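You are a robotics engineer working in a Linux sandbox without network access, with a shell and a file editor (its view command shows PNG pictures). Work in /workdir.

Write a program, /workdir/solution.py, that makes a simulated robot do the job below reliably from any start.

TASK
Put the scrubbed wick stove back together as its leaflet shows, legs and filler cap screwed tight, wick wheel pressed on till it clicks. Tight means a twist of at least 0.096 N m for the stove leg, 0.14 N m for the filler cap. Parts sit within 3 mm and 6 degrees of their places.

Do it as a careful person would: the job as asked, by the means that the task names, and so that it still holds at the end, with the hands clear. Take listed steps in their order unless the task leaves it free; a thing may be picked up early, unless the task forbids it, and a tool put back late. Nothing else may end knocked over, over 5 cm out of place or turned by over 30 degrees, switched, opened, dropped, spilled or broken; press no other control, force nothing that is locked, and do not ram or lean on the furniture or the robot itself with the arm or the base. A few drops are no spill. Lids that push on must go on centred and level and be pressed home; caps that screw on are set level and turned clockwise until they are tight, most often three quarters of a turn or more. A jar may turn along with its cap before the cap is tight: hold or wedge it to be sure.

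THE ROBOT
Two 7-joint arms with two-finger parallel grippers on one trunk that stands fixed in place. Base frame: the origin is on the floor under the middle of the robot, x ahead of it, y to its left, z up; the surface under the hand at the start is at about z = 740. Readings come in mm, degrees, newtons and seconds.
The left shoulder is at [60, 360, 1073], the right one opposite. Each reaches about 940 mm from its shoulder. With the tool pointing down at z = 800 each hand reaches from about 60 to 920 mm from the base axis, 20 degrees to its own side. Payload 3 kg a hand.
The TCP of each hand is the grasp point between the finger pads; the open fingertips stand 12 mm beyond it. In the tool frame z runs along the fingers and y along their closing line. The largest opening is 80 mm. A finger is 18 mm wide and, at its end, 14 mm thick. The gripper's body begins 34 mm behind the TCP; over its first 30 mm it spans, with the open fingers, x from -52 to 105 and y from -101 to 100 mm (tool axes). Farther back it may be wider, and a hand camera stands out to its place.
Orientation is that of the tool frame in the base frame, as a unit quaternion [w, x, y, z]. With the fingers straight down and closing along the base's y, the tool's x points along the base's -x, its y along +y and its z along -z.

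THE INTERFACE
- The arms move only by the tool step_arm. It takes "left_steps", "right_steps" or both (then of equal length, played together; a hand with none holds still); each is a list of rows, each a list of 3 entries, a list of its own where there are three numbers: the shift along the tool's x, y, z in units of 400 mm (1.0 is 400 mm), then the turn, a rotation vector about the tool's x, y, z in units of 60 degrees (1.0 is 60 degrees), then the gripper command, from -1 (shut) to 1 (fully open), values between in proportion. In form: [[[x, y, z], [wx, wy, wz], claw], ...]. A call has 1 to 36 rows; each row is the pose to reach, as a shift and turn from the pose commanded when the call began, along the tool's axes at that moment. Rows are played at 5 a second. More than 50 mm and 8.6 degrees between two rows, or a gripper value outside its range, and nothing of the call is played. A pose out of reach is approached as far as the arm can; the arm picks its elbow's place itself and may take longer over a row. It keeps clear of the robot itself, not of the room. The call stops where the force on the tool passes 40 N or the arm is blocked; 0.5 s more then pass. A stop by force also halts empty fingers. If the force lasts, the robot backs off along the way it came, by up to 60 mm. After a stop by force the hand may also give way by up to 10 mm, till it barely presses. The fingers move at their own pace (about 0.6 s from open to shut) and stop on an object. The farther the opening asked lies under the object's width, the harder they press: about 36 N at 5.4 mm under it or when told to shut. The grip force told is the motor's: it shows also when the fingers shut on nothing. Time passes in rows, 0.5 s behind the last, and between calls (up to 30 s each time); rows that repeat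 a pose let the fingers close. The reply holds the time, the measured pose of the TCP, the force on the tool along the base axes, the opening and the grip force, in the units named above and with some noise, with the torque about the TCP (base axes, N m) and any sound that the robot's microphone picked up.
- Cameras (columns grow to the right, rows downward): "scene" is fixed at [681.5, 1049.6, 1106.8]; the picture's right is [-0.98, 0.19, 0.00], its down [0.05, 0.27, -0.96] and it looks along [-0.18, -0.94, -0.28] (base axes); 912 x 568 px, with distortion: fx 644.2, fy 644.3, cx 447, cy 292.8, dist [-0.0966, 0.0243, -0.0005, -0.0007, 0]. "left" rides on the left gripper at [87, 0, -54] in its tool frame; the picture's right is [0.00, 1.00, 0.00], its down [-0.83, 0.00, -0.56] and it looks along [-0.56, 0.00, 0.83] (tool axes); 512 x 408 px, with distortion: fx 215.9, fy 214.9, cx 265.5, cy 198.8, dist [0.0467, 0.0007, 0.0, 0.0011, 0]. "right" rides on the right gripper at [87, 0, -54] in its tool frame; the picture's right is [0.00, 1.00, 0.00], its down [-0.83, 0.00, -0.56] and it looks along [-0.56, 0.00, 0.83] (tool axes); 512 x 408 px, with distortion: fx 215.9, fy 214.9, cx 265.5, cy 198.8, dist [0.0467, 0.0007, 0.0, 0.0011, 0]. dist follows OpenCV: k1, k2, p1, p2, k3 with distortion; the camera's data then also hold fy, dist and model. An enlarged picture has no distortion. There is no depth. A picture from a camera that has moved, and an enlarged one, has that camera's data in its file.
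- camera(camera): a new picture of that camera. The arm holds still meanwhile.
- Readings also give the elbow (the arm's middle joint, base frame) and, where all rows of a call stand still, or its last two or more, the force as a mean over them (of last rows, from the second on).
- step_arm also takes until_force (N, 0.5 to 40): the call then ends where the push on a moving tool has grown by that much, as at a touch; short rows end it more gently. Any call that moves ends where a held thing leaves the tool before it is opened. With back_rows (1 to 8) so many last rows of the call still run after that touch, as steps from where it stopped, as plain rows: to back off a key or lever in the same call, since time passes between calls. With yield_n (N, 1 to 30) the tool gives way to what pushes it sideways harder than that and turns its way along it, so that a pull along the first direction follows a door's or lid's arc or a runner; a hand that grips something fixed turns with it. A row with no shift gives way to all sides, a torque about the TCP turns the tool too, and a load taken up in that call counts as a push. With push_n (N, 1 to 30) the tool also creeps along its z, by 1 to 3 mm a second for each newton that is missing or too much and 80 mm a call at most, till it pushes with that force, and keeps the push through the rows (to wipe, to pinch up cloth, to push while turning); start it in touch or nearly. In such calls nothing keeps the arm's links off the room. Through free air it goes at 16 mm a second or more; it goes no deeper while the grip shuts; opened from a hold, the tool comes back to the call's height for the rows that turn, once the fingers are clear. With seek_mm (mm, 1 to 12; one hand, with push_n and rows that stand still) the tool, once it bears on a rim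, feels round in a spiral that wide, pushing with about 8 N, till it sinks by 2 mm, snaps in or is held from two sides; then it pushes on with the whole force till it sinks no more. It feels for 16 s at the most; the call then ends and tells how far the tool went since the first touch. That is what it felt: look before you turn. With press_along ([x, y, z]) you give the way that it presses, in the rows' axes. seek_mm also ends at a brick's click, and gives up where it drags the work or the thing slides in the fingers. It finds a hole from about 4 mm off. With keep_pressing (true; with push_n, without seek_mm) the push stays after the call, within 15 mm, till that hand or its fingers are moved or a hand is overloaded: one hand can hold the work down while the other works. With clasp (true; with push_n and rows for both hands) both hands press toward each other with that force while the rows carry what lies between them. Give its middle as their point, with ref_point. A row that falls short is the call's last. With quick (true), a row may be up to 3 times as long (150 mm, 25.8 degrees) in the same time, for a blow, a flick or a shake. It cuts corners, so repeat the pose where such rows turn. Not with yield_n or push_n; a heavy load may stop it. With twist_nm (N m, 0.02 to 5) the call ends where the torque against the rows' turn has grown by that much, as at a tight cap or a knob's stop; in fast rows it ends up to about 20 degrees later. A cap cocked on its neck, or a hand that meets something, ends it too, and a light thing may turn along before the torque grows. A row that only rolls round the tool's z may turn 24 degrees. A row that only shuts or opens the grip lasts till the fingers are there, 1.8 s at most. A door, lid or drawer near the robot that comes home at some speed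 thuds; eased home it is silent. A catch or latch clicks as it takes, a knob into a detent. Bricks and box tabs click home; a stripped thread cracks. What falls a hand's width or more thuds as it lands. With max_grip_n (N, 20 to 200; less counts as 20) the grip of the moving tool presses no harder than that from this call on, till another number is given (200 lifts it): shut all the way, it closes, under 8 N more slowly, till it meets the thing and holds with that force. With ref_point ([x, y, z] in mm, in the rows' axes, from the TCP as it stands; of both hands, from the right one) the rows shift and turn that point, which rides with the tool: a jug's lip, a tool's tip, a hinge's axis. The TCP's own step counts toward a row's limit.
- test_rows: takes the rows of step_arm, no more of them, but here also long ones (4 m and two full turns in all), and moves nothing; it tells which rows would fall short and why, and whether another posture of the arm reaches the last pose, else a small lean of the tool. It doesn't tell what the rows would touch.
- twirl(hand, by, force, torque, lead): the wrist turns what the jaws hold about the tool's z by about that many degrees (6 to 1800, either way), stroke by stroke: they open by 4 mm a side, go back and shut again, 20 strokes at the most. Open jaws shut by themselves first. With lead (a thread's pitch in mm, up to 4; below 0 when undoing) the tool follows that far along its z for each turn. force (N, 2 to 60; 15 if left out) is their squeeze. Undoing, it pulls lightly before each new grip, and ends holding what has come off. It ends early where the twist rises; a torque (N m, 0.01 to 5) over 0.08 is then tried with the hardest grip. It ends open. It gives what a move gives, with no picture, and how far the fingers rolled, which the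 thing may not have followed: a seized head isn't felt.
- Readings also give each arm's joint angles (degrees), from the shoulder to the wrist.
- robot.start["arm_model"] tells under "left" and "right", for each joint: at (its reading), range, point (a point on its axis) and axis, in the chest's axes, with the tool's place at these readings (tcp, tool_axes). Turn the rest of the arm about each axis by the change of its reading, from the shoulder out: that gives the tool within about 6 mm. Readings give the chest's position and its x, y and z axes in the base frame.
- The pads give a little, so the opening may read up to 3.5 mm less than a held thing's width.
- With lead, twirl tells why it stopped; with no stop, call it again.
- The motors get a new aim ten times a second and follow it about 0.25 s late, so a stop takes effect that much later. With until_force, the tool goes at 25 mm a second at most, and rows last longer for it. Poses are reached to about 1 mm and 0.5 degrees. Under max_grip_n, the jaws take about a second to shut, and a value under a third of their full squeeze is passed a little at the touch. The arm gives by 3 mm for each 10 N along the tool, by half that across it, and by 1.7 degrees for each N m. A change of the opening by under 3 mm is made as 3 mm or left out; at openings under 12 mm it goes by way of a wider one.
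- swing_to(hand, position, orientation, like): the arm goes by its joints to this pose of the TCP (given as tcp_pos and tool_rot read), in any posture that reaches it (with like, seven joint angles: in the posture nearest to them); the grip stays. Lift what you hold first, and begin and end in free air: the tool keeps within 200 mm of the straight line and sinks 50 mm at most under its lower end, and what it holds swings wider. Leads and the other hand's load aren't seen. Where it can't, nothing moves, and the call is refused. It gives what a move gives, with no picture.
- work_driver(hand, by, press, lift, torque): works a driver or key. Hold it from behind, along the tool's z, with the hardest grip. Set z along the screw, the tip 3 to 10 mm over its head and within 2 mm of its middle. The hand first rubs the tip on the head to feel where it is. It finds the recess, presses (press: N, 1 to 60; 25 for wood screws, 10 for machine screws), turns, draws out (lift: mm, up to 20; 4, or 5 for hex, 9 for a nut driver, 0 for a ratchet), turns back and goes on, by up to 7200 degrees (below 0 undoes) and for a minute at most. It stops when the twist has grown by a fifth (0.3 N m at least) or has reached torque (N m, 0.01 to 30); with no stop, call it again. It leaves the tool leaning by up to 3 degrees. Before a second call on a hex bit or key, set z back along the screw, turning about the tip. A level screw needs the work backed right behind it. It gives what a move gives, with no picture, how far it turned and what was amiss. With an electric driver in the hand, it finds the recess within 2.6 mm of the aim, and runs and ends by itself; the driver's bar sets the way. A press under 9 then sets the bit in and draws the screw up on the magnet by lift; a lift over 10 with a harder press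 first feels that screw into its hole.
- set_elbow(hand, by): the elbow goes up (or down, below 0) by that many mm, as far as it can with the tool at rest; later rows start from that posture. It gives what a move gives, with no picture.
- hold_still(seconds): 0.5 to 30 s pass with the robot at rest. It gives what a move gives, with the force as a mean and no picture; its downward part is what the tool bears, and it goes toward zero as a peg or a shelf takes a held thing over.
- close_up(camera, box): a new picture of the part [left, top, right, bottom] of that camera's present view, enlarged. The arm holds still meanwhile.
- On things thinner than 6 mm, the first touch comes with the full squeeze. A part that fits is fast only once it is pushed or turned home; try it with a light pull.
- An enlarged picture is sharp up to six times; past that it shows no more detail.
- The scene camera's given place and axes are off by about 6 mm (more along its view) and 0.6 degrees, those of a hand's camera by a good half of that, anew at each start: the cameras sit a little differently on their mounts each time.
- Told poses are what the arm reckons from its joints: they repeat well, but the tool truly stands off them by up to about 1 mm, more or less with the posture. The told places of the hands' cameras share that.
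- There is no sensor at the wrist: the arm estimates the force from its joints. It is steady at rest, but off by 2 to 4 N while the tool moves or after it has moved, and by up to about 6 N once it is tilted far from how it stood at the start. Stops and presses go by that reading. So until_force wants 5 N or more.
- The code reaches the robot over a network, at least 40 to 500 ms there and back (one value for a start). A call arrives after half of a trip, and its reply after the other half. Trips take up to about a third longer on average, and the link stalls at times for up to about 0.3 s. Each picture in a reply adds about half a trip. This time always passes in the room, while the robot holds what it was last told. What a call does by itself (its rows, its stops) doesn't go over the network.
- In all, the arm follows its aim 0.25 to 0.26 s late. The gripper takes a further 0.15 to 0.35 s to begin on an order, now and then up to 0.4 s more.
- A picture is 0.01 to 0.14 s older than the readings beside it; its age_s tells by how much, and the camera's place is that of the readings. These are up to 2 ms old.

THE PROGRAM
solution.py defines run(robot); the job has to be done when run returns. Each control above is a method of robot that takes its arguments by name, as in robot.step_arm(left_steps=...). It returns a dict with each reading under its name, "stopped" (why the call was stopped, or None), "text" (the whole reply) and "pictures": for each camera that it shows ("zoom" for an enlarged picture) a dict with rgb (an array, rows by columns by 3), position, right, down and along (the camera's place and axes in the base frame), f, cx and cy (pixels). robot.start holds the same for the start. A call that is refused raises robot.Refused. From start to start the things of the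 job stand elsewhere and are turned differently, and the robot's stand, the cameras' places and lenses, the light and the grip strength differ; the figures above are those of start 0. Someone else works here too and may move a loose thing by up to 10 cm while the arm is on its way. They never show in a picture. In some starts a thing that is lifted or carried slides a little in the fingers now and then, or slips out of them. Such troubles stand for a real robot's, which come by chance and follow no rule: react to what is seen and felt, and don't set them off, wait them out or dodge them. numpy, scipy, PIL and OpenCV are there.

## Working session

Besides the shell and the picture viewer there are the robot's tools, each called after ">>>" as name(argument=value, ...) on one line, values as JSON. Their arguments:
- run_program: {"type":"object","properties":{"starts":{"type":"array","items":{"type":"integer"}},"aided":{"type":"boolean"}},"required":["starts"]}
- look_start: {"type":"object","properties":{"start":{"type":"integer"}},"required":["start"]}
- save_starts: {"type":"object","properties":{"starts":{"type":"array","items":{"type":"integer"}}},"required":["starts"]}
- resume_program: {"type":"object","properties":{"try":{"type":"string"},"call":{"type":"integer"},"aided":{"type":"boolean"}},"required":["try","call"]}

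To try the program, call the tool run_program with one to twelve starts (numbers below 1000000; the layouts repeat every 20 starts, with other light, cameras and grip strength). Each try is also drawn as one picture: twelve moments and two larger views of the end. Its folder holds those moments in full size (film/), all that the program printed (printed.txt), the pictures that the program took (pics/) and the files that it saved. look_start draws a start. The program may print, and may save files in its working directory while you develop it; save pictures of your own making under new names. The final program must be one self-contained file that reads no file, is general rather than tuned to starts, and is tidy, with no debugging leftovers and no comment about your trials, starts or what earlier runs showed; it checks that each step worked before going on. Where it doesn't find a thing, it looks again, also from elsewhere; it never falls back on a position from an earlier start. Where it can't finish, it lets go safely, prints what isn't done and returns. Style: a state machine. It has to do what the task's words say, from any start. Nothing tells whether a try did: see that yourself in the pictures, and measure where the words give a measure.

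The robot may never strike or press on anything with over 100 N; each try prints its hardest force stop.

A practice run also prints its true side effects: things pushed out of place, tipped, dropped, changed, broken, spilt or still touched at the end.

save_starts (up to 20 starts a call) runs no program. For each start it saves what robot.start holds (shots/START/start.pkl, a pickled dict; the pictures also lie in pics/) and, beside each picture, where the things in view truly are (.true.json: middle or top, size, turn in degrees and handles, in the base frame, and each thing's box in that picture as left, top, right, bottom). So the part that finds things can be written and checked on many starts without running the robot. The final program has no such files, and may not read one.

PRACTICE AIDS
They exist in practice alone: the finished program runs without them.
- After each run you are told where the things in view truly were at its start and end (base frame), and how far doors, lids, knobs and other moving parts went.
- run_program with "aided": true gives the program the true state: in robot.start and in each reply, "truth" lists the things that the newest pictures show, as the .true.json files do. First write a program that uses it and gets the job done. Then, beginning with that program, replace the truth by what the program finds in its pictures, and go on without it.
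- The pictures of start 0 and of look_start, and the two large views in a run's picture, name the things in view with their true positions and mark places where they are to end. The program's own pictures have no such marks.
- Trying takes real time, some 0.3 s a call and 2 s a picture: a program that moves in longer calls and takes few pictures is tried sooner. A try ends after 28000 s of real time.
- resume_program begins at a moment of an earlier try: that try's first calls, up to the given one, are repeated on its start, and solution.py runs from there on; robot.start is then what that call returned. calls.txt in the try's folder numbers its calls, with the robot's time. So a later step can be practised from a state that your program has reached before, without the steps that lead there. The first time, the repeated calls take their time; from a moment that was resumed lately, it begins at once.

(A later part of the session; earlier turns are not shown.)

```bash
cd /workdir && cat src/60_job.py
```

```text
# -------------------------------------------------------------------------------- state machine


class State(Enum):
    CALIBRATE = auto()
    SURVEY = auto()
    CHOOSE = auto()
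    LOCATE = auto()
    PLAN = auto()
    PICK = auto()
    CARRY = auto()
    SEAT = auto()
    FASTEN = auto()
    RELEASE = auto()
    VERIFY = auto()
    RECOVER = auto()
    FINISH = auto()
    DONE = auto()


FIRST_LOOKS = [(540, 30), (460, -120), (460, 200), (640, 0)]                    # in the base frame
CALIBRATION_VIEWS = [(0, 30, 310), (-70, 5, 280), (-110, 0, 200), (0, -15, 290), (60, 0, 200), (50, 15, 270)]
SURVEY_STATIONS = [(-80, 70), (-60, 240), (-80, 410), (-50, 530), (60, 380), (60, 190), (60, 10)]  # from the tank
SURVEY_SHIFTS = [(0, 0), (-35, -70), (45, -40), (-20, 30)]
PARKING_HEIGHT = 1280
CEILING = 1170          # at which the hand and its load clear everything but the wall
FLOOR = 185             # above the mat, where the hand clears even a part that it doesn't know of
SEEN = 0.5              # the share of its edges that must show for a part to be where it is thought
MOST_TROUBLES = 12      # mishaps and detours for one part


class Assembly:
    """The state machine: each state is a method that returns the next one."""

    def __init__(self, robot):
        self.robot = robot
        self.arms = [Arm(robot, "left"), Arm(robot, "right")]
        self.todo = [replace(step, spots=list(step.spots)) for step in LEAFLET]
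        self.tank = self.bench = self.site = self.thing = self.move = None
        self.blocked = None         # the part that another is being moved away from
        self.views = []
        self.holding = False
        self.felt_home = False      # whether the part has clicked, or run down its whole thread
        self.surveys = self.troubles = self.attempts = 0

    def run(self, state=State.CALIBRATE):
        while state is not State.DONE:
            try:
                state = getattr(self, state.name.lower())()
            except (Trouble, self.robot.Refused) as trouble:
                print(f"{state.name.lower()}: {trouble}")
                self.troubles += 1
                state = State.RECOVER if self.troubles < MOST_TROUBLES + 3 else State.FINISH

    @property
    def step(self):
        return self.todo[0]

    # ----- moving about

    def park(self, arm):
        middle = 0 if self.tank is None else self.tank[1, 3]
        goal = hand_pose((450, middle + arm.sign * 420, PARKING_HEIGHT))
        if np.linalg.norm(goal - arm.tool) > 10:
            self.travel(arm, goal)
            arm.unwind()

    def use(self, arm):
        """Makes an arm the working one; the other gets out of its way."""
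        self.park(self.arms[arm is self.arms[0]])
        self.arm = arm

    def way(self, arm, start, goal, load=np.zeros((0, 3))):
        """The two poses, over start and over goal, between which the hand and its load cross the bench."""
        level = TABLE_HEIGHT + 320
        if self.site:
            points = np.vstack([HAND_BODY[::4], finger_points(80)[::8], load[::len(load) // 300 + 1]])
            rows = [placed(T, (*T[:2, 3], 0)) for T in [start] + arm.route([goal], start=start)]
            lowest = min(apply(T, points)[:, 2].min() for T in rows)
            level = np.clip(self.site.rise(points, rows) + 25, self.bench.level + FLOOR - 15 - lowest, CEILING)
        return [raised(T, max(level - T[2, 3], 0)) for T in (start, goal)]

    def travel(self, arm, goal, load=np.zeros((0, 3))):
        """Up, across, and slowly down."""
        up, over = self.way(arm, arm.tool, goal, load)
        arm.go(up, over, pace=30.0 if len(load) else 40.0)
        arm.lift_elbow()
        if over[2, 3] > goal[2, 3] + 0.5:
            arm.creep(goal)

    def inspect(self, margin):
        """Two close views of the thing from different sides."""
        views, hull = [], apply(self.thing.pose, self.thing.shape.hull)
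        for goal in self.site.viewpoints(self.arm, self.bench.level + FLOOR):
            self.travel(self.arm, goal)
            views.append(self.arm.look(hull, margin))
        return views

    def places(self, step):
        """The places of a step that are still free."""
        return [self.bench.tank.pose @ pose((*spot, step.height), EZ * step.yaw) for spot in step.spots]

    def nearest_place(self, T):
        return min(enumerate(self.places(self.step)), key=lambda entry: np.linalg.norm((entry[1] - T)[:2, 3]))

    def cut_off(self, thing):
        """Whether the stove will have grown into the way of both arms by the time that a part is due."""
        earlier = list(takewhile(lambda step: step.kind is not thing.kind, self.todo))
        kinds = [step.kind for step in earlier]
        future = [other for other in self.bench.things if other.seated or other.kind not in kinds]
        future += [Thing(step.kind, T) for step in earlier for T in self.places(step)]
        picks = Site(self.bench.holding(future), thing).picks(self.arms, UPRIGHT_PITCHES, endwise=False)
        return not picks or picks[0][0] > AWKWARD + 1

    # ----- states

    def calibrate(self):
        """Finds the tank, and by it how each camera sits on its hand."""
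        for arm in self.arms:
            self.use(arm)
            if arm.calibrated:
                continue
            centre = self.first_look() if self.tank is None else apply(self.tank, EZ * TANK_TOP)
            views, poses = [], []
            for yaw, pitch, distance in CALIBRATION_VIEWS:
                goals = [arm.aimed(centre, distance, k * yaw * arm.sign, k * pitch) for k in (1, 0.8, 0.6, 0.4, 0)]
                arm.go(next((goal for goal, short in zip(goals, arm.chain.solve(goals)[1])
                             if short < 1 and arm.can_follow([goal])), goals[-1]))
                views.append(arm.look(centre + EZ * 10, 105))
                starts = poses[-1:] or [pose(centre - EZ * TANK_TOP, EZ * turn) for turn in range(0, 60, 8)]
                T, _ = max((slide(views[-1], TANK.shape, T, 24) for T in starts), key=lambda hit: hit[1])
                poses.append(fit(views[-1:], TANK.shape, T, (5, 5, 6, 0.4, 0.4, 4), 3))
                centre = apply(poses[-1], EZ * TANK_TOP)
            mount, tank = calibrate_mount(views, poses)
            if support(views, TANK.shape, tank) < 0.8:
                self.tank = None
                raise Trouble("the views of the tank don't agree")
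            arm.mount, arm.calibrated, self.tank = mount, True, tank
        return State.SURVEY

    def first_look(self):
        for x, y in FIRST_LOOKS:
            self.travel(self.arm, self.arm.drawn_in(hand_pose((x, y, 1200), 0, 12)))
            centre = rough_tank(self.arm.overview(), TABLE_HEIGHT + MAT_THICKNESS + TANK_TOP)
            if centre is not None:
                return centre
        raise Trouble("the tank is not to be seen")

    def survey(self):
        """Finds every loose thing; where some are missing or in doubt, it adds views from elsewhere."""
        views = []
        for _ in range(2):
            views += self.overviews(SURVEY_SHIFTS[self.surveys % len(SURVEY_SHIFTS)])
            self.surveys += 1
            bench = self.bench = self.bench or Bench(self.tank, views)
            bench.things = [thing for thing in bench.things if thing.seated]
            bench.track_stove(views, [], 110)
            certain = True
            for kind, count in STOCK.items():
                count -= sum(thing.kind is kind for thing in bench.things)
                spots = bench.spots(np.clip(kind.shape.radius / 6, 2.5, 4.5))
                found = search(views, kind, bench, bench.things, spots, count)[:count] if count else []
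                bench.things += [thing for thing in found if thing.likeness > 0.35]
                certain &= kind is SOCKET or sum(thing.likeness > 0.56 for thing in found) == count
            self.site = Site(bench)
            if certain:
                break
        return State.CHOOSE

    def overviews(self, shift):
        views = []
        for arm in sorted(self.arms, key=lambda arm: arm is not self.arm):
            self.use(arm)
            arm.aim_jaws(80)
            own = []
            for x, y in np.add(SURVEY_STATIONS, shift):
                level = hand_pose((0, 0, 0), 0, 8)
                eye = self.tank[:3, 3] + (x, np.maximum(arm.sign * y, -480), 400)
                self.travel(arm, arm.drawn_in(placed(level, eye - (level @ arm.mount)[:3, 3])))
                own.append(arm.overview())
            arm.white = white_of(own)
            for view in own:
                view.white = arm.white
            views += own
        return views

    def choose(self):
        """Takes the next part; those that lie go first, as a leaning hand needs room on the stove.

        Before the tall legs go on, parts that they would cut off are fetched nearer.
        """
        if not self.todo:
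            return State.FINISH
        loose = [thing for thing in self.bench.things if thing.kind is self.step.kind and not thing.seated]
        if self.step.kind is LEG and len(self.step.spots) == len(STUDS):
            later = [thing for thing in self.bench.things if thing.kind in [step.kind for step in self.todo[1:]]]
            loose = [thing for thing in later if thing.tries < 2 and self.cut_off(thing)] or loose
        if not loose:
            raise Trouble(f"no {self.step.kind.name} is to be seen")
        self.thing = min(loose, key=lambda thing: (thing.tries, thing.likeness < 0.56, thing.tilt < 45, thing.middle[1]))
        self.thing.tries += 1
        self.use(self.arms[int(self.thing.middle[1] < self.bench.tank.pose[1, 3] - 30)])
        return State.LOCATE

    def locate(self):
        """Measures where the part is now."""
        thing, others = self.thing, self.bench.others(self.thing)
        self.site = Site(self.bench, thing)
        self.arm.aim_jaws(80)
        self.views = self.inspect(25)
        masks = [view.unclaimed(thing.kind.tint, others) for view in self.views]
        found = [settle(self.views, masks, thing.kind, thing.pose, others)]
        if found[0].likeness < SURE or thing.tilt > 5:
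            spots = grid_over(thing.middle - 24, thing.middle + 24, 2)
            found += search(self.views, thing.kind, self.bench, others, spots, 1)
        best = max(found, key=lambda seen: seen.likeness)
        if best.likeness < 0.4:
            raise Trouble(f"the {thing.kind.name} is not where it was")
        thing.pose, thing.likeness = best.pose, best.likeness
        thing.pose = self.bench.grounded(self.views, thing)
        return State.PLAN

    def plan(self):
        """Chooses arm, grasp and target: the part's place or, failing that, a rest for a better grasp."""
        step, thing, site = self.step, self.thing, self.site
        arms = sorted(self.arms, key=lambda arm: arm is not self.arm)
        blocked, self.blocked = self.blocked, None
        if self.troubles >= MOST_TROUBLES:
            return State.FINISH
        if thing.kind is not step.kind:
            rests = site.rests([90 * (thing.tilt > 45)], away_from=blocked) if blocked or self.cut_off(thing) else []
            self.move = self.first_in_reach(site.plans(arms, rests, PITCHES, False))
            return State.PICK if self.move else State.CHOOSE
        fellows = [other for other in self.bench.others(thing) if other.kind is thing.kind and not other.seated]
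        spared = sum(other.tilt > 45 for other in fellows) if thing.tilt < 45 else 0
        homes = [raised(T @ spin(yaw), step.proud) for T in self.places(step)[:max(len(step.spots) - spared, 1)]
                 for yaw in range(0, 360, step.kind.period or 10)]
        self.move = self.first_in_reach(site.plans(arms, homes, [0] if step.torque else UPRIGHT_PITCHES, True))
        if not self.move or self.move.cost > AWKWARD:
            if any(other.tries < min(thing.tries, 2) for other in fellows):
                return State.CHOOSE
            self.move = self.first_in_reach(site.uprighting(arms) + [self.move] * bool(self.move))
        if not self.move and thing.tilt > 45:
            self.move = self.first_in_reach(site.laying(arms, [] if step.torque else homes))
        if not self.move or (lean_of(self.move.grasp) > thing.tilt + 35 and self.troubles < 4):
            if obstacle := site.obstacle(arms):
                self.thing, self.blocked = obstacle, thing
                self.troubles += 1
                return State.LOCATE
        if not self.move:
            raise Trouble(f"no way to take the {thing.kind.name}")
        return State.PICK

    def first_in_reach(self, plans):
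        """The cheapest plan whose whole way the arm can follow."""
        plans = sorted(plans, key=lambda plan: plan.cost)
        for _ in range(14):
            if not plans:
                break
            plan = plans[0]
            self.use(plan.arm)
            there = self.way(plan.arm, plan.arm.tool, plan.grasp)
            onward = self.way(plan.arm, plan.grasp, plan.release, apply(plan.held, self.thing.shape.hull))
            if plan.arm.can_follow([*there, plan.grasp, *onward, plan.release]):
                return plan
            plans = [other for other in plans if not other.resembles(plan)]
        return None

    def pick(self):
        """Has a last look from just above the part, takes it and lifts it."""
        self.use(self.move.arm)
        self.felt_home = False
        arm, thing, move = self.arm, self.thing, self.move
        shape, others = thing.shape, self.bench.others(thing)
        hull = apply(thing.pose, shape.hull)
        arm.aim_jaws(move.width + GRASP_ROOM)
        self.travel(arm, raised(move.grasp, hull[:, 2].max() + 28 - move.grasp[2, 3]))
        view = arm.look(hull, 8)
        seen = fit([view], shape, thing.pose, (1.5, 1.5, 0, 0, 0, 0), 2.5, pose(thing.middle), others)
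        if support([view], shape, seen, others, 0.8) < SEEN - 0.1:
            raise Trouble(f"the {thing.kind.name} has moved")
        grasp = seen @ inverse(thing.pose) @ move.grasp
        thing.pose = seen
        arm.creep(placed(grasp, (*grasp[:2, 3], arm.tool[2, 3] - 8)))
        arm.creep(grasp)
        arm.creep(grasp)
        arm.set_jaws(0)
        if not -4 < arm.opening - move.width < 3:
            raise Trouble(f"the jaws shut to {arm.opening:.1f} mm on the {thing.kind.name}")
        move.held = placed(inverse(arm.tool) @ grasp @ move.held, apply(inverse(arm.tool) @ grasp, move.held[:3, 3]))
        move.held[1, 3] = (inverse(grasp) @ seen)[1, 3]
        if self.in_place():
            if self.step.clicks or self.step.torque and thing.tries < 2:
                move.target, arm.clicked = seen, False
                return State.FASTEN
            if self.step.torque:
                self.unscrew()
        if arm.feel(raised(arm.tool, 25), 18):
            raise Trouble(f"the {thing.kind.name} is stuck")
        self.holding, self.attempts = True, 0
        return State.CARRY

    def in_place(self):
        """Whether the part is on or about one of its places."""
        return np.linalg.norm((self.nearest_place(self.thing.pose)[1] - self.thing.pose)[:3, 3]) < 12

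    def unscrew(self):
        """Winds up the wrist, undoes the part by the length of its thread and takes hold of it again."""
        arm, left = self.arm, self.step.turn + 90
        arm.set_jaws(self.move.width + 8)
        arm.go(arm.tool @ spin(arm.joints[6] + 90))
        for _ in range(3):
            if left > 30 and arm.opening > self.move.width + 3:
                left -= arm.twirl(-left, 2 * self.step.torque, self.step.pitch)[0]
        arm.set_jaws(0)

    def load(self):
        return apply(self.move.held, self.thing.shape.surface[::7])

    def hover(self, margin, gap):
        """The tool pose at which the part hangs a gap above all that is within margin of its target."""
        return raised(self.move.release, gap + max(self.site.rise(self.load(), [self.move.release], margin), 0))

    def carry(self):
        """Brings the part over its target."""
        self.travel(self.arm, self.hover(20, 14), self.load())
        if not self.sight(25) and self.move.homeward:
            raise Trouble("the stove is not where it was")
        return State.SEAT

    def sight(self, reach=0):
        """Measures in one picture how the part sits in the hand and, if it shows, where the stove is."""
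        arm, thing, move = self.arm, self.thing, self.move
        shape, tank = thing.shape, self.bench.tank
        around = apply(move.target, circle(0, 0, 10, 45, 8))
        view = arm.look(np.vstack([apply(arm.tool @ move.held, shape.hull), around]), 6)
        held = measure_in_hand(view, thing.kind, move.held, move.grasp)
        if held is None:
            raise Trouble(f"the {thing.kind.name} does not show in the hand")
        move.held, thing.pose = held, view.tool @ held
        before = tank.pose
        shown = move.homeward and self.bench.track_stove([view], [thing], reach)
        if shown:
            move.target = tank.pose @ inverse(before) @ move.target
        if np.linalg.norm(tank.pose - before) > 3:
            self.site = Site(self.bench, thing)
        return shown

    def seat(self):
        """Lowers the part by feel; where it lands on a rim, the hand feels round for the way in."""
        arm, move = self.arm, self.move
        self.attempts += 1
        arm.creep(placed(move.release, (*move.release[:2, 3], self.hover(20, 14)[2, 3])))
        arm.creep(self.hover(6, 4))
        self.sight()
        arm.creep(self.hover(6, 3))
        fastened = self.move.homeward and (self.step.torque or self.step.clicks)
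        arm.clicked = False
        arm.feel(raised(move.release, -self.step.proud if fastened else 0), 7, pace=2.5)
        if self.move.homeward and self.height_left() > 2.5:
            arm.seek(4, 8)
        if self.height_left() < 2.5 or not self.move.homeward:
            return State.FASTEN if fastened else State.RELEASE
        if self.attempts >= 3:
            raise Trouble(f"the {self.thing.kind.name} does not go into its place")
        arm.go(raised(arm.tool, self.hover(20, 14)[2, 3] - arm.tool[2, 3]), pace=8)
        return State.CARRY

    def height_left(self):
        return (self.arm.tool @ self.move.held - self.move.target)[2, 3]

    def fasten(self):
        """Presses the part on till it clicks, or screws it on till it is tight."""
        arm, step = self.arm, self.step
        self.holding = False
        if step.torque:
            turn = 0
            for _ in range(4):
                rolled, tight = arm.twirl(1440, step.torque, step.pitch)
                turn += rolled
                if tight:
                    self.felt_home = turn > 0.8 * step.turn
                    return State.RELEASE
            raise Trouble(f"the {step.kind.name} does not get tight")
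        if not arm.clicked:
            arm.feel(raised(arm.tool, -20), 30, pace=1.0)
        self.let_go()
        if not arm.clicked:
            top = apply(self.nearest_place(self.move.target)[1], EZ * step.kind.shape.height)
            arm.creep(raised(arm.tool, 30))
            arm.aim_jaws(0)
            arm.go(hand_pose(top + EZ * 30, yaw_of(arm.tool)), pace=10)
            arm.feel(raised(arm.tool, -35), 34, pace=1.5)
        if not arm.clicked:
            raise Trouble(f"the {step.kind.name} did not click")
        self.felt_home = True
        return State.RELEASE

    def let_go(self):
        """Opens the jaws as far as there is room."""
        openings = self.move.width + np.array([12, 8, 5])
        self.arm.set_jaws(next((opening for opening in openings
                                if self.site.rise(finger_points(opening), [self.arm.tool], 1) < 0), openings[-1]))
        self.holding = False

    def release(self):
        """Lets go of the part and lifts the hand off."""
        self.thing.pose = self.move.target
        if self.holding:
            self.let_go()
        self.arm.creep(raised(self.arm.tool, 30))
        if self.move.homeward:
            return State.VERIFY
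        self.troubles += 1
        return State.LOCATE

    def verify(self):
        """Looks whether the part sits in its place; one that is off is taken again."""
        thing, step, others = self.thing, self.step, self.bench.others(self.thing)
        shape, period = thing.shape, thing.kind.period
        thing.pose = self.nearest_place(thing.pose)[1]
        self.views = self.inspect(40)
        self.bench.track_stove(self.views, [thing], 25)
        for view in self.views:
            self.bench.anchor(view, [thing])
        index, place = self.nearest_place(thing.pose)
        options = []
        for lift, lean, trust in ((0, 0, 1), (0, 3, 0.88), (5, 3, 0.88), (10, 3, 0.88)):
            T = fit(self.views, shape, raised(place, lift), (3, 3, 3, lean, lean, 3 * bool(period)), 3, screens=others)
            options.append((trust * support(self.views, shape, T, others, 0.8), T))
        share, thing.pose = max(options, key=lambda option: option[0])
        if self.felt_home:
            thing.pose = place
        elif share < SEEN:
            raise Trouble(f"the {thing.kind.name} does not show in its place")
        off = apply(inverse(place), thing.middle) - shape.middle
        gap = max(np.linalg.norm(off[:2]), off[2])
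        angle = max(thing.tilt, abs(heading((inverse(place) @ thing.pose)[:3, 0])) * bool(period))
        if gap > min(2.2 + 0.3 * thing.tries, 3) or angle > 5:
            print(f"the {thing.kind.name} is {gap:.1f} mm and {angle:.0f} degrees off")
            thing.tries += 1
            self.troubles += 1
            return State.PLAN
        thing.pose = place @ pose(off * (0.5, 0.5, 0))
        thing.seated, self.troubles = True, 0
        self.site = Site(self.bench)
        del step.spots[index]
        if not step.spots:
            del self.todo[0]
        return State.CHOOSE

    def recover(self):
        """Gets the hand clear; a part that it still holds goes back to where it was, or straight down."""
        arm, move = self.arm, self.move
        if self.holding and arm.opening > max(move.width - 4, 0.4 * move.width):
            if move.target is not move.origin:
                move.target, move.homeward = move.origin, False
                return State.CARRY
            arm.feel(raised(arm.tool, TABLE_HEIGHT - apply(arm.tool, self.load())[:, 2].min()), 7, pace=2.5)
        self.holding = False
        arm.set_jaws(arm.opening + 6)
        if arm.tool[2, 3] < TABLE_HEIGHT + 300:
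            arm.feel(raised(arm.tool, 60), 25)
        if self.troubles >= MOST_TROUBLES:
            return State.FINISH
        return State.SURVEY if all(arm.calibrated for arm in self.arms) else State.CALIBRATE

    def finish(self):
        """Tells what is left undone and takes both hands away."""
        for step in self.todo:
            print(f"not done: {len(step.spots)} x {step.kind.name}")
        for arm in sorted(self.arms, key=lambda arm: arm is not self.arm):
            with suppress(Trouble, self.robot.Refused):
                self.park(arm)
        return State.DONE


def run(robot):
    Assembly(robot).run()
```

```bash
cd /workdir && cat dev/debug.py dev/build.py dev/lib.py dev/tsv.py dev/tp1.py dev/lg.sh dev/ed.py; ls; ls dev; df -h . | tail -1; free -m
```

```text
import pickle, time, base64, traceback, zlib
np.set_printoptions(precision=2, suppress=True, linewidth=200)
SKIP = []; LIMIT = 3; DROPS = {}
ALL = open('all.txt', 'w'); T0 = time.time()
LOG = open('log.txt', 'w'); META = []; SNAPS = []; RESUME = None
KINDS = {k.name: k for k in [TANK, *STOCK]}
def log(*a): print(*a, file=LOG, flush=True)
class Proxy:
    def __init__(s, robot): s.r, s.n, s.start, s.Refused, s.t = robot, 0, robot.start, robot.Refused, 0
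    def __getattr__(s, name):
        def call(**k):
            s.n += 1
            try: r = getattr(s.r, name)(**k)
            except s.Refused as e: log(f'    #{s.n} {name} REFUSED {e}'); raise
            s.t = r.get('t', s.t)
            opts = {a: np.round(b, 2).tolist() if not isinstance(b, str) else b for a, b in k.items() if 'steps' not in a}
            if name not in ('test_rows', 'close_up'):
                side = k.get('hand') or ('left' if 'left_steps' in k else 'right')
                print(s.n, name, side, len(k.get(side + '_steps', [])), opts, 't', s.t, 'real %.0f' % (time.time() - T0), *[r[side + x] for x in ('_tcp_pos', '_contact_force', '_moment', '_gripper_width', '_joint angles')], r['stopped'], file=ALL, flush=True)
            if name == 'test_rows':
                if 'fall short' in r['text']: log(f'    #{s.n} test_rows', r['text'][:150].replace('\n', ' '))
            elif name != 'close_up':
                side = k.get('hand') or ('left' if 'left_steps' in k else 'right')
                extra = ' | '.join(l for l in r['text'].split('\n') if not l.startswith(('left', 'right', 't:', 'chest')))
                if r['stopped'] or extra.strip() or name != 'step_arm' or 'push_n' in k or k.get('until_force', 12) != 12:
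                    log(f"    #{s.n} {name} {opts} p{r[side+'_tcp_pos']} F{r[side+'_contact_force']} w{r[side+'_gripper_width']} {extra.replace('the force on the tool changed by as much as was asked','touch').split('; the commanded')[0][:260]}")
            return r
        return call
def snap(A):
    d = dict(arms=[(a.mount, a.white, a.calibrated, a.claw, a.clicked, a.chain.__dict__, {k: (v if k != 'rgb' else v.shape) for k, v in a.lens.items()}) for a in A.arms], arm=A.arms.index(A.arm),
             todo=[(s.kind.name, list(s.spots)) for s in A.todo], simple={k: getattr(A, k) for k in ('tank', 'holding', 'surveys', 'troubles', 'attempts')})
    if A.bench:
        d['things'] = [(t.kind.name, t.pose, t.likeness, t.seated, t.tries) for t in A.bench.things]
        d['bench'] = (A.bench.level, A.bench.mat); d['thing'] = A.bench.things.index(A.thing) if A.thing in A.bench.things else None
    if A.move: d['move'] = dict(A.move.__dict__, arm=A.arms.index(A.move.arm))
    return pickle.dumps(d)
def restore(robot, blob):
    d = pickle.loads(blob); A = Assembly.__new__(Assembly); A.robot = robot; A.arms = []
    for side, (mount, white, cal, claw, sounds, chain, lens) in zip(('left', 'right'), d['arms']):
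        c = Chain.__new__(Chain); c.__dict__.update(chain); keep = Chain.__init__
        Chain.__init__ = lambda s, *a: s.__dict__.update(chain)
        robot.start.setdefault('pictures', {})[side] = dict(lens, rgb=np.zeros(lens['rgb']))
        a = Arm(robot, side); Chain.__init__ = keep
        a.mount, a.white, a.calibrated, a.claw, a.clicked = mount, white, cal, claw, sounds; A.arms.append(a)
    A.arm = A.arms[d['arm']]; A.__dict__.update(d['simple']); A.bench = A.site = A.thing = A.move = A.blocked = None
    A.todo = [replace(next(s for s in LEAFLET if s.kind.name == n), spots=sp) for n, sp in d['todo']]
    if 'things' in d:
        b = A.bench = Bench.__new__(Bench); b.things = [Thing(KINDS[n], *r) for n, *r in d['things']]; b.tank = b.things[0]
        b.level, b.mat = d['bench']; b.lay_out()
        A.thing = b.things[d['thing']] if d['thing'] is not None else None; A.site = Site(b, A.thing)
    if 'move' in d: A.move = Plan(**dict(d['move'], arm=A.arms[d['move']['arm']]))
    return A
def run(robot):
    P = Proxy(robot); first = State.CALIBRATE
    if RESUME: P.n, first = RESUME[0], State[RESUME[1]]
    A = restore(P, zlib.decompress(base64.b64decode(RESUME[2]))) if RESUME else Assembly(P)
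    A.todo = [s for s in A.todo if s.kind.name not in SKIP]
    shoot = Arm.shoot
    def shoot2(s, box):
        v = shoot(s, box); META.append(dict(call=P.n, state=len(SNAPS) - 1, f=v.focal, cx=v.centre[0], cy=v.centre[1], tool=v.tool, mount=v.mount, opening=v.opening, white=v.white, side=s.side)); return v
    Arm.shoot = shoot2
    G = globals(); mih, ts = measure_in_hand, Bench.track_stove
    def mih2(view, kind, held, grasp):
        r = mih(view, kind, held, grasp)
        if r is not None: log(f'    #{P.n} in hand: shift', (r - held)[:3, 3], 'turn', turn_of(r @ inverse(held)), 'support %.2f' % support([view], kind.shape, view.tool @ r))
        return r
    def ts2(s, views, screens, *k):
        b = s.tank.pose; r = ts(s, views, screens, *k)
        log('    stove', r, (s.tank.pose - b)[:2, 3], 'yaw %.2f' % heading(s.tank.pose[:3, 0]), 'support %.2f' % support(views, Stove(s.tank, s.things), s.tank.pose, screens, 1.0)); return r
    G['measure_in_hand'], Bench.track_stove = mih2, ts2
    rng, go = np.random.default_rng(int(abs(sum(robot.start['left_tcp_pos'])) * 10 + robot.start['pictures']['left']['f'] * 100)), Arm.go
    def go2(s, *goals, pace=40.0):
        if pace == 30.0 and A.move.homeward and DROPS.get(A.thing.kind.name, 0) > 0 and A.troubles == 0 and (A.thing.kind not in (HOLDER, LEG) or rng.random() < DROPS[A.thing.kind.name] / len(A.step.spots)):
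            DROPS[A.thing.kind.name] -= 1
            rows = (s.route(goals, pace) + [goals[-1]] * 3)[:36]; k = int(rng.integers(0, len(rows) - 4)); R = s.rows(rows[:k + 3])
            for r in R[s.side + '_steps'][k:]: r[2] = float(np.clip((s.opening + 16) / 40 - 1, -1, 1))
            s.read(P.step_arm(**R)); log(f'    DROP at row {k} of {len(rows) - 3}', s.tool[:3, 3]); s.play([s.tool] * 4); s.set_jaws(0)
            A.holding = False
            raise Trouble('dropped')
        return go(s, *goals, pace=pace)
    Arm.go = go2
    def wrap_state(name):
        f = getattr(A, name)
        def g():
            SNAPS.append((P.n, name.upper(), snap(A))); t0 = time.time()
            pickle.dump((META, SNAPS), open('meta.pkl', 'wb'))
            log(f'[{len(SNAPS)-1}] #{P.n} t{P.t:.0f} r{time.time()-T0:.0f} {name.upper()}', A.thing.kind.name if A.thing and name not in ('choose', 'survey') else '')
            before = A.thing.pose.copy() if A.thing else None
            if A.troubles > LIMIT and name in ('survey', 'plan'):
                if not DROPS or A.step.kind in (TROUGH, LEG, PLATE) or (A.step.kind is NARROW_SLEEVE and len(A.todo) < 2): return State.FINISH
                log('  !!!! GIVE UP', A.step.kind.name); A.troubles = 0; A.holding = False
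                if A.step.kind is NARROW_SLEEVE: A.todo = [x for x in A.todo if x.kind is not SPREADER]
                if len(A.step.spots) > 1: del A.step.spots[0]
                else: del A.todo[0]
                if A.thing in A.bench.things and not A.thing.seated: A.thing.tries += 9
                return State.CHOOSE
            try: r = f()
            except (Trouble, P.Refused) as e:
                log('  !!!!', e)
                if DROPS and 'to be seen' in str(e) or 'no way' in str(e) and DROPS: A.troubles += LIMIT
                raise
            except Exception: log(traceback.format_exc()); raise
            finally: pickle.dump((META, SNAPS), open('meta.pkl', 'wb'))
            th, m = A.thing, A.move
            if name == 'calibrate': log('    tank', A.tank[:3, 3], heading(A.tank[:3, 0]))
            if name == 'survey': log('   ', '; '.join(f'{t.kind.name[-7:]} {t.middle.round().astype(int).tolist()} {t.tilt:.0f} l{t.likeness:.2f}' for t in A.bench.things if not t.seated and t.kind is not SOCKET), f'{time.time()-t0:.0f}s')
            if name == 'locate': log('    at', th.middle, 'by', th.middle - apply(before, th.shape.middle), f'tilt {th.tilt:.1f} like {th.likeness:.2f} {time.time()-t0:.0f}s')
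            if name == 'plan' and m: log(f'    {m.arm.side} cost {m.cost:.1f} yaw {yaw_of(m.grasp):.0f}>{yaw_of(m.release):.0f} lean {lean_of(m.grasp):.0f}>{lean_of(m.release):.0f} home {m.homeward} -> {r.name}')
            if name == 'pick': log('    last look', (th.pose - before)[:3, 3], 'width', A.arm.opening, 'joints', A.arm.joints.round())
            if name in ('seat', 'fasten'): log(f'    left {A.height_left():.1f} side', (A.arm.tool @ m.held - m.target)[:2, 3], 'F', A.arm.force)
            if name == 'verify':
                O = A.bench.others(th); T = fit(A.views, th.shape, th.pose, (3, 3, 3, 0, 0, 0), 3, screens=O)
                rel = inverse(A.bench.tank.pose) @ T; log('    sits', rel[:3, 3], f'tilt {th.tilt:.1f} support {support(A.views, th.shape, T, O, .8):.2f}', r.name)
            return r
        setattr(A, name, g)
    for s in State:
        if s is not State.DONE: wrap_state(s.name.lower())
    t0 = time.time(); A.run(first); log('END', P.t, round(time.time() - t0))
import sys,glob,pickle,base64,zlib
src=''.join(open(f).read() for f in sorted(glob.glob('/workdir/src/*.py')))
if len(sys.argv)>1 and sys.argv[1]=='final': open('/workdir/solution.py','w').write(src); sys.exit()
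dbg=open('/workdir/dev/debug.py').read()
import os
if os.environ.get('SKIP'): dbg=dbg.replace('SKIP = []','SKIP = '+repr(os.environ['SKIP'].split(',')))
if os.environ.get('LIMIT'): dbg=dbg.replace('LIMIT = 3','LIMIT = '+os.environ['LIMIT'])
if os.environ.get('DROPS'): dbg=dbg.replace('DROPS = {}','DROPS = {k.name: 2 if k in (HOLDER, LEG) else 1 for k in STOCK}' if os.environ['DROPS']=='all' else 'DROPS = '+os.environ['DROPS'])
if len(sys.argv)>2:
    n,name,blob=pickle.load(open(sys.argv[1]+'/meta.pkl','rb'))[1][int(sys.argv[2])]
    dbg=dbg.replace('RESUME = None',f'RESUME = ({n},{name!r},{base64.b64encode(zlib.compress(blob))!r})'); print('resume at call',n,name)
open('/workdir/solution.py','w').write(src+dbg)
import glob,pickle,json,sys,time
from PIL import Image
for f in sorted(glob.glob('/workdir/src/*.py')): exec(compile(open(f).read(),f,'exec'))
np.set_printoptions(precision=2,suppress=True,linewidth=170)
def mkview(d): return View(d,d['tool'],d['mount'],d['opening'],d.get('white',np.ones(3,np.float32)))
def load(s):
    D=pickle.load(open(f'/workdir/dev/sv/{s}.pkl','rb'))
    D={k:[mkview(d) for d in x] if isinstance(x,list) else x for k,x in D.items()}
    for side in('left','right'):
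        w=white_of(D['survey'+side])
        for v in D['survey'+side]+D['cal'+side]: v.white=w
    return D
def truth(s): return json.load(open(f'/workdir/shots/{s%20}/pics/000_scene.true.json'))['things']
def grid(ims,cols,out='/tmp/m.png',sc=1):
    ims=[cv2.resize(np.ascontiguousarray(i),None,fx=sc,fy=sc,interpolation=cv2.INTER_AREA if sc<1 else cv2.INTER_CUBIC) for i in ims]
    h=max(i.shape[0] for i in ims); w=max(i.shape[1] for i in ims)
    W=np.zeros((h*((len(ims)+cols-1)//cols),w*min(cols,len(ims)),3),np.uint8)
    for k,i in enumerate(ims):
        if i.ndim==2: i=np.dstack([i]*3)
        W[(k//cols)*h:(k//cols)*h+i.shape[0],(k%cols)*w:(k%cols)*w+i.shape[1]]=i
    Image.fromarray(W).save(out)
def overlay(v,items,im=None):
    im=v.rgb.copy() if im is None else im
    for shape,T in items:
        for u in v.outline(shape,T)[1]: cv2.circle(im,(int(u[0]*8),int(u[1]*8)),5,(255,0,255),-1,cv2.LINE_AA,3)
    return im
import os
class Run:
    def __init__(s,name):
        s.meta,s.snaps=pickle.load(open(f'/workdir/runs/{name}/meta.pkl','rb'))
        s.files=sorted(glob.glob(f'/workdir/runs/{name}/pics/*zoom.png'),key=lambda f:int(os.path.basename(f).split('_')[0]))
        s.files=s.files[-len(s.meta):] if len(s.files)>=len(s.meta) else s.files
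    def views(s,state):
        return [mkview(dict(m,rgb=np.array(Image.open(f).convert('RGB')))) for m,f in zip(s.meta,s.files) if m['state']==state]
    def snap(s,i):
        d=pickle.loads(s.snaps[i][2]); K={k.name:k for k in [TANK,*STOCK]}
        if 'things' in d:
            b=Bench.__new__(Bench); b.things=[Thing(K[n],*r) for n,*r in d['things']]; b.tank=b.things[0]; b.level,b.mat=d['bench']; b.lay_out()
            d['b']=b; d['th']=b.things[d['thing']] if d['thing'] is not None else None
        return d
# tsv.py run:snap[:kind] ... -> repeats a survey's search offline
exec(open('/workdir/dev/lib.py').read())
def survey_views(R,i):
    V=R.views(i)
    for k in range(0,len(V),7):
        w=white_of(V[k:k+7])
        for v in V[k:k+7]: v.white=w
    return V
if __name__=='__main__':
  ims=[]
  for a in sys.argv[1:]:
    run,i,*name=a.split(':'); i=int(i); R=Run(run); d=R.snap(i+1); b=d['b']; V=survey_views(R,i)[:int(os.environ.get('NV',14))]
    kind=R.snap(i)['th'].kind if not name else [k for k in STOCK if k.name.endswith(name[0])][0]
    order=list(STOCK); b.things=[t for t in b.things if t.seated or order.index(t.kind)<order.index(kind)]
    n=STOCK[kind]-sum(t.kind is kind for t in b.things); t0=time.time()
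    f=search(V,kind,b,b.things,b.spots(np.clip(kind.shape.radius/6,2.5,4.5)),n)
    print(a,kind.name,'%.0fs'%(time.time()-t0),[(g.middle.round().astype(int).tolist(),round(g.tilt),round(g.likeness,2)) for g in f[:n+2]])
    if f:
        g=f[min(n,len(f))-1]
        for v in sorted(V,key=lambda v:np.linalg.norm(v.project(g.middle)-(256,204)))[:2]: ims+=[overlay(v,[(g.shape,g.pose)])]
  if ims: grid(ims,min(4,len(ims)),sc=.68)
# tp1.py run:snap(survey)[:kind] -> search + plan offline ; run:snap(PLAN) -> plan
exec(open('/workdir/dev/tplan.py').read().split("if __name__")[0]); exec(open('/workdir/dev/tsv.py').read().split("if __name__")[0])
def assembly(run,i):
    R=Run(run); d=R.snap(i); A=Assembly(FakeRobot(int(run.split('start')[1]))); A.bench=d['b']; A.tank=d['b'].tank.pose
    A.todo=[replace(next(s for s in LEAFLET if s.kind.name==n),spots=sp) for n,sp in d['todo']]; A.thing=d['th']; A.arm=A.arms[d['arm']]
    for a,x in zip(A.arms,d['arms']): a.can_follow=lambda g:True; a.chain.__dict__.update(x[5])
    A.use=lambda arm:setattr(A,'arm',arm); return A,R
def show(A):
    for _ in range(5):
        th=A.thing; A.site=Site(A.bench,th); t0=time.time()
        try: st=A.plan()
        except Trouble as e: print('  !!',e,th.middle.round(),round(th.tilt),'%.0fs'%(time.time()-t0)); return
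        m=A.move
        if st is not State.PICK: print('  ->',st,A.thing.kind.name,A.thing.middle.round()); continue
        print(f'  {th.kind.name:14s} {th.middle.round()} tilt {th.tilt:3.0f} {m.arm.side[0]} cost {m.cost:4.1f} w{m.width:.0f} yaw {yaw_of(m.grasp):4.0f}>{yaw_of(m.release):4.0f} lean {lean_of(m.grasp):2.0f}>{lean_of(m.release):2.0f} {"HOME" if m.homeward else "REST "+str(m.target[:2,3].round())} {time.time()-t0:.1f}s')
        if m.homeward: return
        th.pose=m.target
if __name__=='__main__':
  for a in sys.argv[1:]:
    run,i,*name=a.split(':'); i=int(i); A,R=assembly(run,i); print(a)
    if R.snaps[i][1]=='SURVEY':
        A,R=assembly(run,i+1); kind=A.step.kind; b=A.bench; b.things=[t for t in b.things if t.seated or t.kind is not kind]
        f=search(survey_views(R,i)[:14],kind,b,b.things,b.spots(np.clip(kind.shape.radius/6,2.5,4.5)),len(A.step.spots))[:len(A.step.spots)]; b.things+=f; A.thing=f[-1]
    show(A)
#!/bin/bash
# lg.sh run from to
grep -v "^\[.*CHOOSE\|^\[.*RELEASE\|until_force': 18\|^\[.* PLAN" /workdir/runs/$1/log.txt | sed 's/step_arm //; s/until_force/uf/; s/stopped in row/row/; s/ (\(left\|right\) hand)//' | awk -v a=${2:-0} -v b=${3:-999} '/^\[/{n=substr($1,2)+0} n>=a&&n<=b' | cut -c1-${W:-200}
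import os
def sub(f,a,b):
    f='/workdir/'+(f if '/' in f else 'src/'+f); s=open(f).read(); assert s.count(a)==1,(f,a,s.count(a)); open(f,'w').write(s.replace(a,b))
all.txt
dev
log.txt
pics
runs
shots
solution.py
src
start0
base.py
build.py
collect.py
d6.pkl
debug.py
ed.py
exp1.py
exp2.py
exp_head.py
lg.sh
lib.py
m6.pkl
meas.py
mont.py
prof.py
show.py
sv
t1.py
t10.py
t11.py
t12.py
t13.py
t14.py
t2.py
t3.py
t4.py
t5.py
t6.py
t7.py
t8.py
t9.py
tlie.py
tp1.py
tplan.py
tsearch.py
tsv.py
tune.py
/dev/vda        252G  5.2G   76G   7% /
               total        used        free      shared  buff/cache   available
Mem:            3984         325        3478          13         418        3659
Swap:              0           0           0
```

```bash
cd /workdir && ls runs | tr '\n' ' '; echo; for d in runs/01[3-9]_*; do if [ -f $d/log.txt ]; then grep -B8 '!!!!' $d/log.txt | grep '^\[\|!!!!' | grep -B1 '!!!!' | grep -v '^--' | paste - - | sed "s|^|$(basename $d) |" | cut -c1-170; fi; done
```

```text
002_start1 003_start0 004_start0 005_start0 006_start0 007_start0 007_start5 008_start1 008_start10 008_start2 008_start3 008_start4 008_start6 008_start7 008_start8 008_start9 009_start11 009_start12 009_start13 009_start14 009_start15 009_start16 009_start17 009_start18 009_start19 010_start0 011_start0 012_start0 013_start0 014_start21 014_start23 014_start25 014_start27 014_start28 014_start30 014_start32 014_start35 014_start39 015_start0 015_start4 016_start0 016_start4 017_start0 017_start3 017_start5 017_start8 018_start100 018_start101 018_start103 018_start105 018_start107 018_start108 019_start102 019_start104 019_start106 019_start109 019_start110 019_start112 019_start115 019_start119 019_start123 019_start128 020_start20 020_start22 020_start24 020_start26 020_start29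 020_start31 020_start33 020_start34 020_start36 020_start37 020_start38 020_start45 
015_start0 [1] #28 t39 SURVEY 	  !!!! the right arm fell short
015_start0 [2] #47 t76 RECOVER 	  !!!! the right arm fell short
015_start0 [3] #49 t78 RECOVER 	  !!!! the right arm fell short
015_start0 [4] #51 t80 RECOVER 	  !!!! the right arm fell short
015_start0 [5] #53 t83 RECOVER 	  !!!! the right arm fell short
015_start0 [6] #55 t85 RECOVER 	  !!!! the right arm fell short
015_start0 [7] #57 t88 RECOVER 	  !!!! the right arm fell short
015_start0 [8] #59 t90 RECOVER 	  !!!! the right arm fell short
015_start0 [9] #61 t92 RECOVER 	  !!!! the right arm fell short
015_start0 [10] #63 t94 RECOVER 	  !!!! the right arm fell short
015_start0 [11] #65 t97 RECOVER 	  !!!! the right arm fell short
015_start4 [0] #0 t0 CALIBRATE 	  !!!! the left arm fell short
015_start4 [1] #8 t10 RECOVER 	  !!!! the left arm fell short
015_start4 [2] #10 t13 RECOVER 	  !!!! the left arm fell short
015_start4 [3] #12 t16 RECOVER 	  !!!! the left arm fell short
015_start4 [4] #14 t18 RECOVER 	  !!!! the left arm fell short
015_start4 [5] #16 t21 RECOVER 	  !!!! the left arm fell short
015_start4 [6] #18 t24 RECOVER 	  !!!! the left arm fell short
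015_start4 [7] #20 t26 RECOVER 	  !!!! the left arm fell short
015_start4 [8] #22 t28 RECOVER 	  !!!! the left arm fell short
015_start4 [9] #24 t31 RECOVER 	  !!!! the left arm fell short
015_start4 [10] #26 t33 RECOVER 	  !!!! the left arm fell short
015_start4 [11] #28 t36 FINISH 	  !!!! the left arm fell short
016_start0 [22] #130 t259 PICK filler cap	  !!!! the filler cap has moved
016_start0 [71] #330 t743 VERIFY wick holder	  !!!! the wick holder does not show in its place
016_start0 [79] #411 t937 SEAT wick holder	  !!!! the left hand met something
016_start0 [88] #440 t994 SEAT wick holder	  !!!! the left hand met something
016_start0 [100] #474 t1062 SEAT wick holder	  !!!! the left hand met something
016_start0 [108] #506 t1108 LOCATE wick holder	  !!!! the wick holder is not where it was
016_start0 [121] #601 t1349 VERIFY wick holder	  !!!! the wick holder does not show in its place
016_start0 [132] #686 t1548 SEAT wick holder	  !!!! the left hand met something
016_start0 [141] #715 t1606 SEAT wick holder	  !!!! the left hand met something
016_start0 [150] #745 t1664 SEAT wick holder	  !!!! the left hand met something
016_start0 [161] #783 t1744 VERIFY wick holder	  !!!! the wick holder does not show in its place
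016_start4 [67] #286 t666 PICK wick holder	  !!!! the jaws shut to 17.8 mm on the wick holder
016_start4 [79] #387 t900 PICK wick holder	  !!!! the left hand met something
016_start4 [85] #457 t1063 PICK wick holder	  !!!! the left hand met something
016_start4 [91] #527 t1227 PICK wick holder	  !!!! the left hand met something
016_start4 [95] #593 t1386 LOCATE wick holder	  !!!! the wick holder is not where it was
016_start4 [99] #657 t1508 LOCATE wick holder	  !!!! the wick holder is not where it was
017_start0 [27] #151 t478 r1039 VERIFY leg	  !!!! the leg does not show in its place
017_start0 [34] #198 t583 r1211 CARRY leg	  !!!! the right hand met something
017_start0 [36] #200 t588 r1227 CARRY leg	  !!!! the right hand met something
017_start5 [39] #188 t612 r1282 PLAN narrow sleeve	  !!!! no way to take the narrow sleeve
017_start5 [44] #225 t696 r1409 PLAN narrow sleeve	  !!!! no way to take the narrow sleeve
017_start5 [49] #262 t778 r1544 PLAN narrow sleeve	  !!!! no way to take the narrow sleeve
017_start8 [57] #285 t876 r1568 CARRY jacket	  !!!! stopped in row 5 (right hand): the held thing left the tool; the commanded pose is now the measured one
017_start8 [62] #296 t898 r1607 LOCATE jacket	  !!!! the jacket is not where it was
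017_start8 [76] #395 t1131 r1945 PICK flame spreader	  !!!! stopped in row 3 (right hand): the arm was blocked (forearm on something outside); the commanded pose is now t
017_start8 [78] #401 t1150 r1959 SURVEY 	  !!!! stopped in row 1 (right hand): the arm was blocked (forearm on something outside); the commanded pose is now the measured 
017_start8 [80] #404 t1154 r1962 SURVEY 	  !!!! the right arm fell short
017_start8 [82] #405 t1156 r1963 FINISH flame spreader	  !!!! the right arm fell short
018_start101 [157] #653 t1867 r2736 CARRY pot stand	  !!!! stopped in row 15 (right hand): the held thing left the tool; the commanded pose is now the measured one
018_start101 [164] #701 t1985 r2849 CARRY pot stand	  !!!! stopped in row 4 (right hand): the held thing left the tool; the commanded pose is now the measured one
018_start101 [171] #752 t2107 r2966 CARRY pot stand	  !!!! stopped in row 7 (right hand): the held thing left the tool; the commanded pose is now the measured one
018_start103 [110] #466 t1148 r1525 PICK wick holder	  !!!! the wick holder has moved
018_start103 [124] #548 t1367 r1766 SEAT wick holder	  !!!! the left hand met something
018_start103 [129] #619 t1560 r2049 PLAN wick holder	  !!!! no way to take the wick holder
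018_start103 [134] #686 t1743 r2350 PLAN wick holder	  !!!! no way to take the wick holder
018_start103 [139] #756 t1936 r2639 PLAN wick holder	  !!!! no way to take the wick holder
018_start105 [139] #544 t1403 r2268 PICK jacket	  !!!! the jacket has moved
018_start107 [159] #625 t1748 r2755 PICK pot stand	  !!!! stopped in row 6 (right hand): the held thing left the tool; the commanded pose is now the measured one
018_start108 [35] #183 t432 r798 VERIFY wick holder	  !!!! the wick holder does not show in its place
018_start108 [80] #409 t932 r1459 PLAN wick holder	  !!!! no way to take the wick holder
018_start108 [85] #478 t1105 r1734 PLAN wick holder	  !!!! no way to take the wick holder
018_start108 [90] #545 t1271 r1983 PLAN wick holder	  !!!! no way to take the wick holder
018_start108 [95] #614 t1444 r2265 PLAN wick holder	  !!!! no way to take the wick holder
018_start108 [100] #680 t1608 r2548 PLAN wick holder	  !!!! no way to take the wick holder
019_start104 [116] #466 t1244 r2815 SEAT narrow sleeve	  !!!! the right hand met something
019_start109 [22] #135 t259 r849 PICK filler cap	  !!!! the filler cap has moved
019_start109 [111] #461 t1109 r2445 PICK leg	  !!!! the leg does not come off
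019_start109 [118] #519 t1504 r3596 CARRY leg	  !!!! the left arm fell short
019_start109 [123] #531 t1528 r3642 LOCATE leg	  !!!! the leg is not where it was
019_start112 [134] #537 t1382 r3192 CARRY wide sleeve	  !!!! stopped in row 5 (left hand): the held thing left the tool; the commanded pose is now the measured one
019_start112 [170] #700 t1734 r3914 SEAT top plate	  !!!! the top plate does not go into its place
019_start115 [161] #647 t1672 r3489 CARRY top plate	  !!!! stopped in row 17 (left hand): the held thing left the tool; the commanded pose is now the measured one
019_start115 [164] #713 t1801 r3736 CHOOSE 	  !!!! no top plate is to be seen
019_start115 [167] #778 t1958 r3992 CHOOSE 	  !!!! no top plate is to be seen
019_start115 [170] #840 t2106 r4245 CHOOSE 	  !!!! no top plate is to be seen
019_start115 [173] #905 t2264 r4509 CHOOSE 	  !!!! no top plate is to be seen
019_start115 [176] #968 t2414 r4753 CHOOSE 	  !!!! no top plate is to be seen
019_start115 [179] #1034 t2575 r4981 CHOOSE 	  !!!! no top plate is to be seen
019_start115 [182] #1097 t2727 r5191 CHOOSE 	  !!!! no top plate is to be seen
019_start123 [104] #460 t1016 r2138 PICK wick holder	  !!!! the wick holder has moved
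019_start123 [110] #500 t1125 r2329 PICK wick holder	  !!!! stopped in row 1 (right hand): the held thing left the tool; the commanded pose is now the measured one
```

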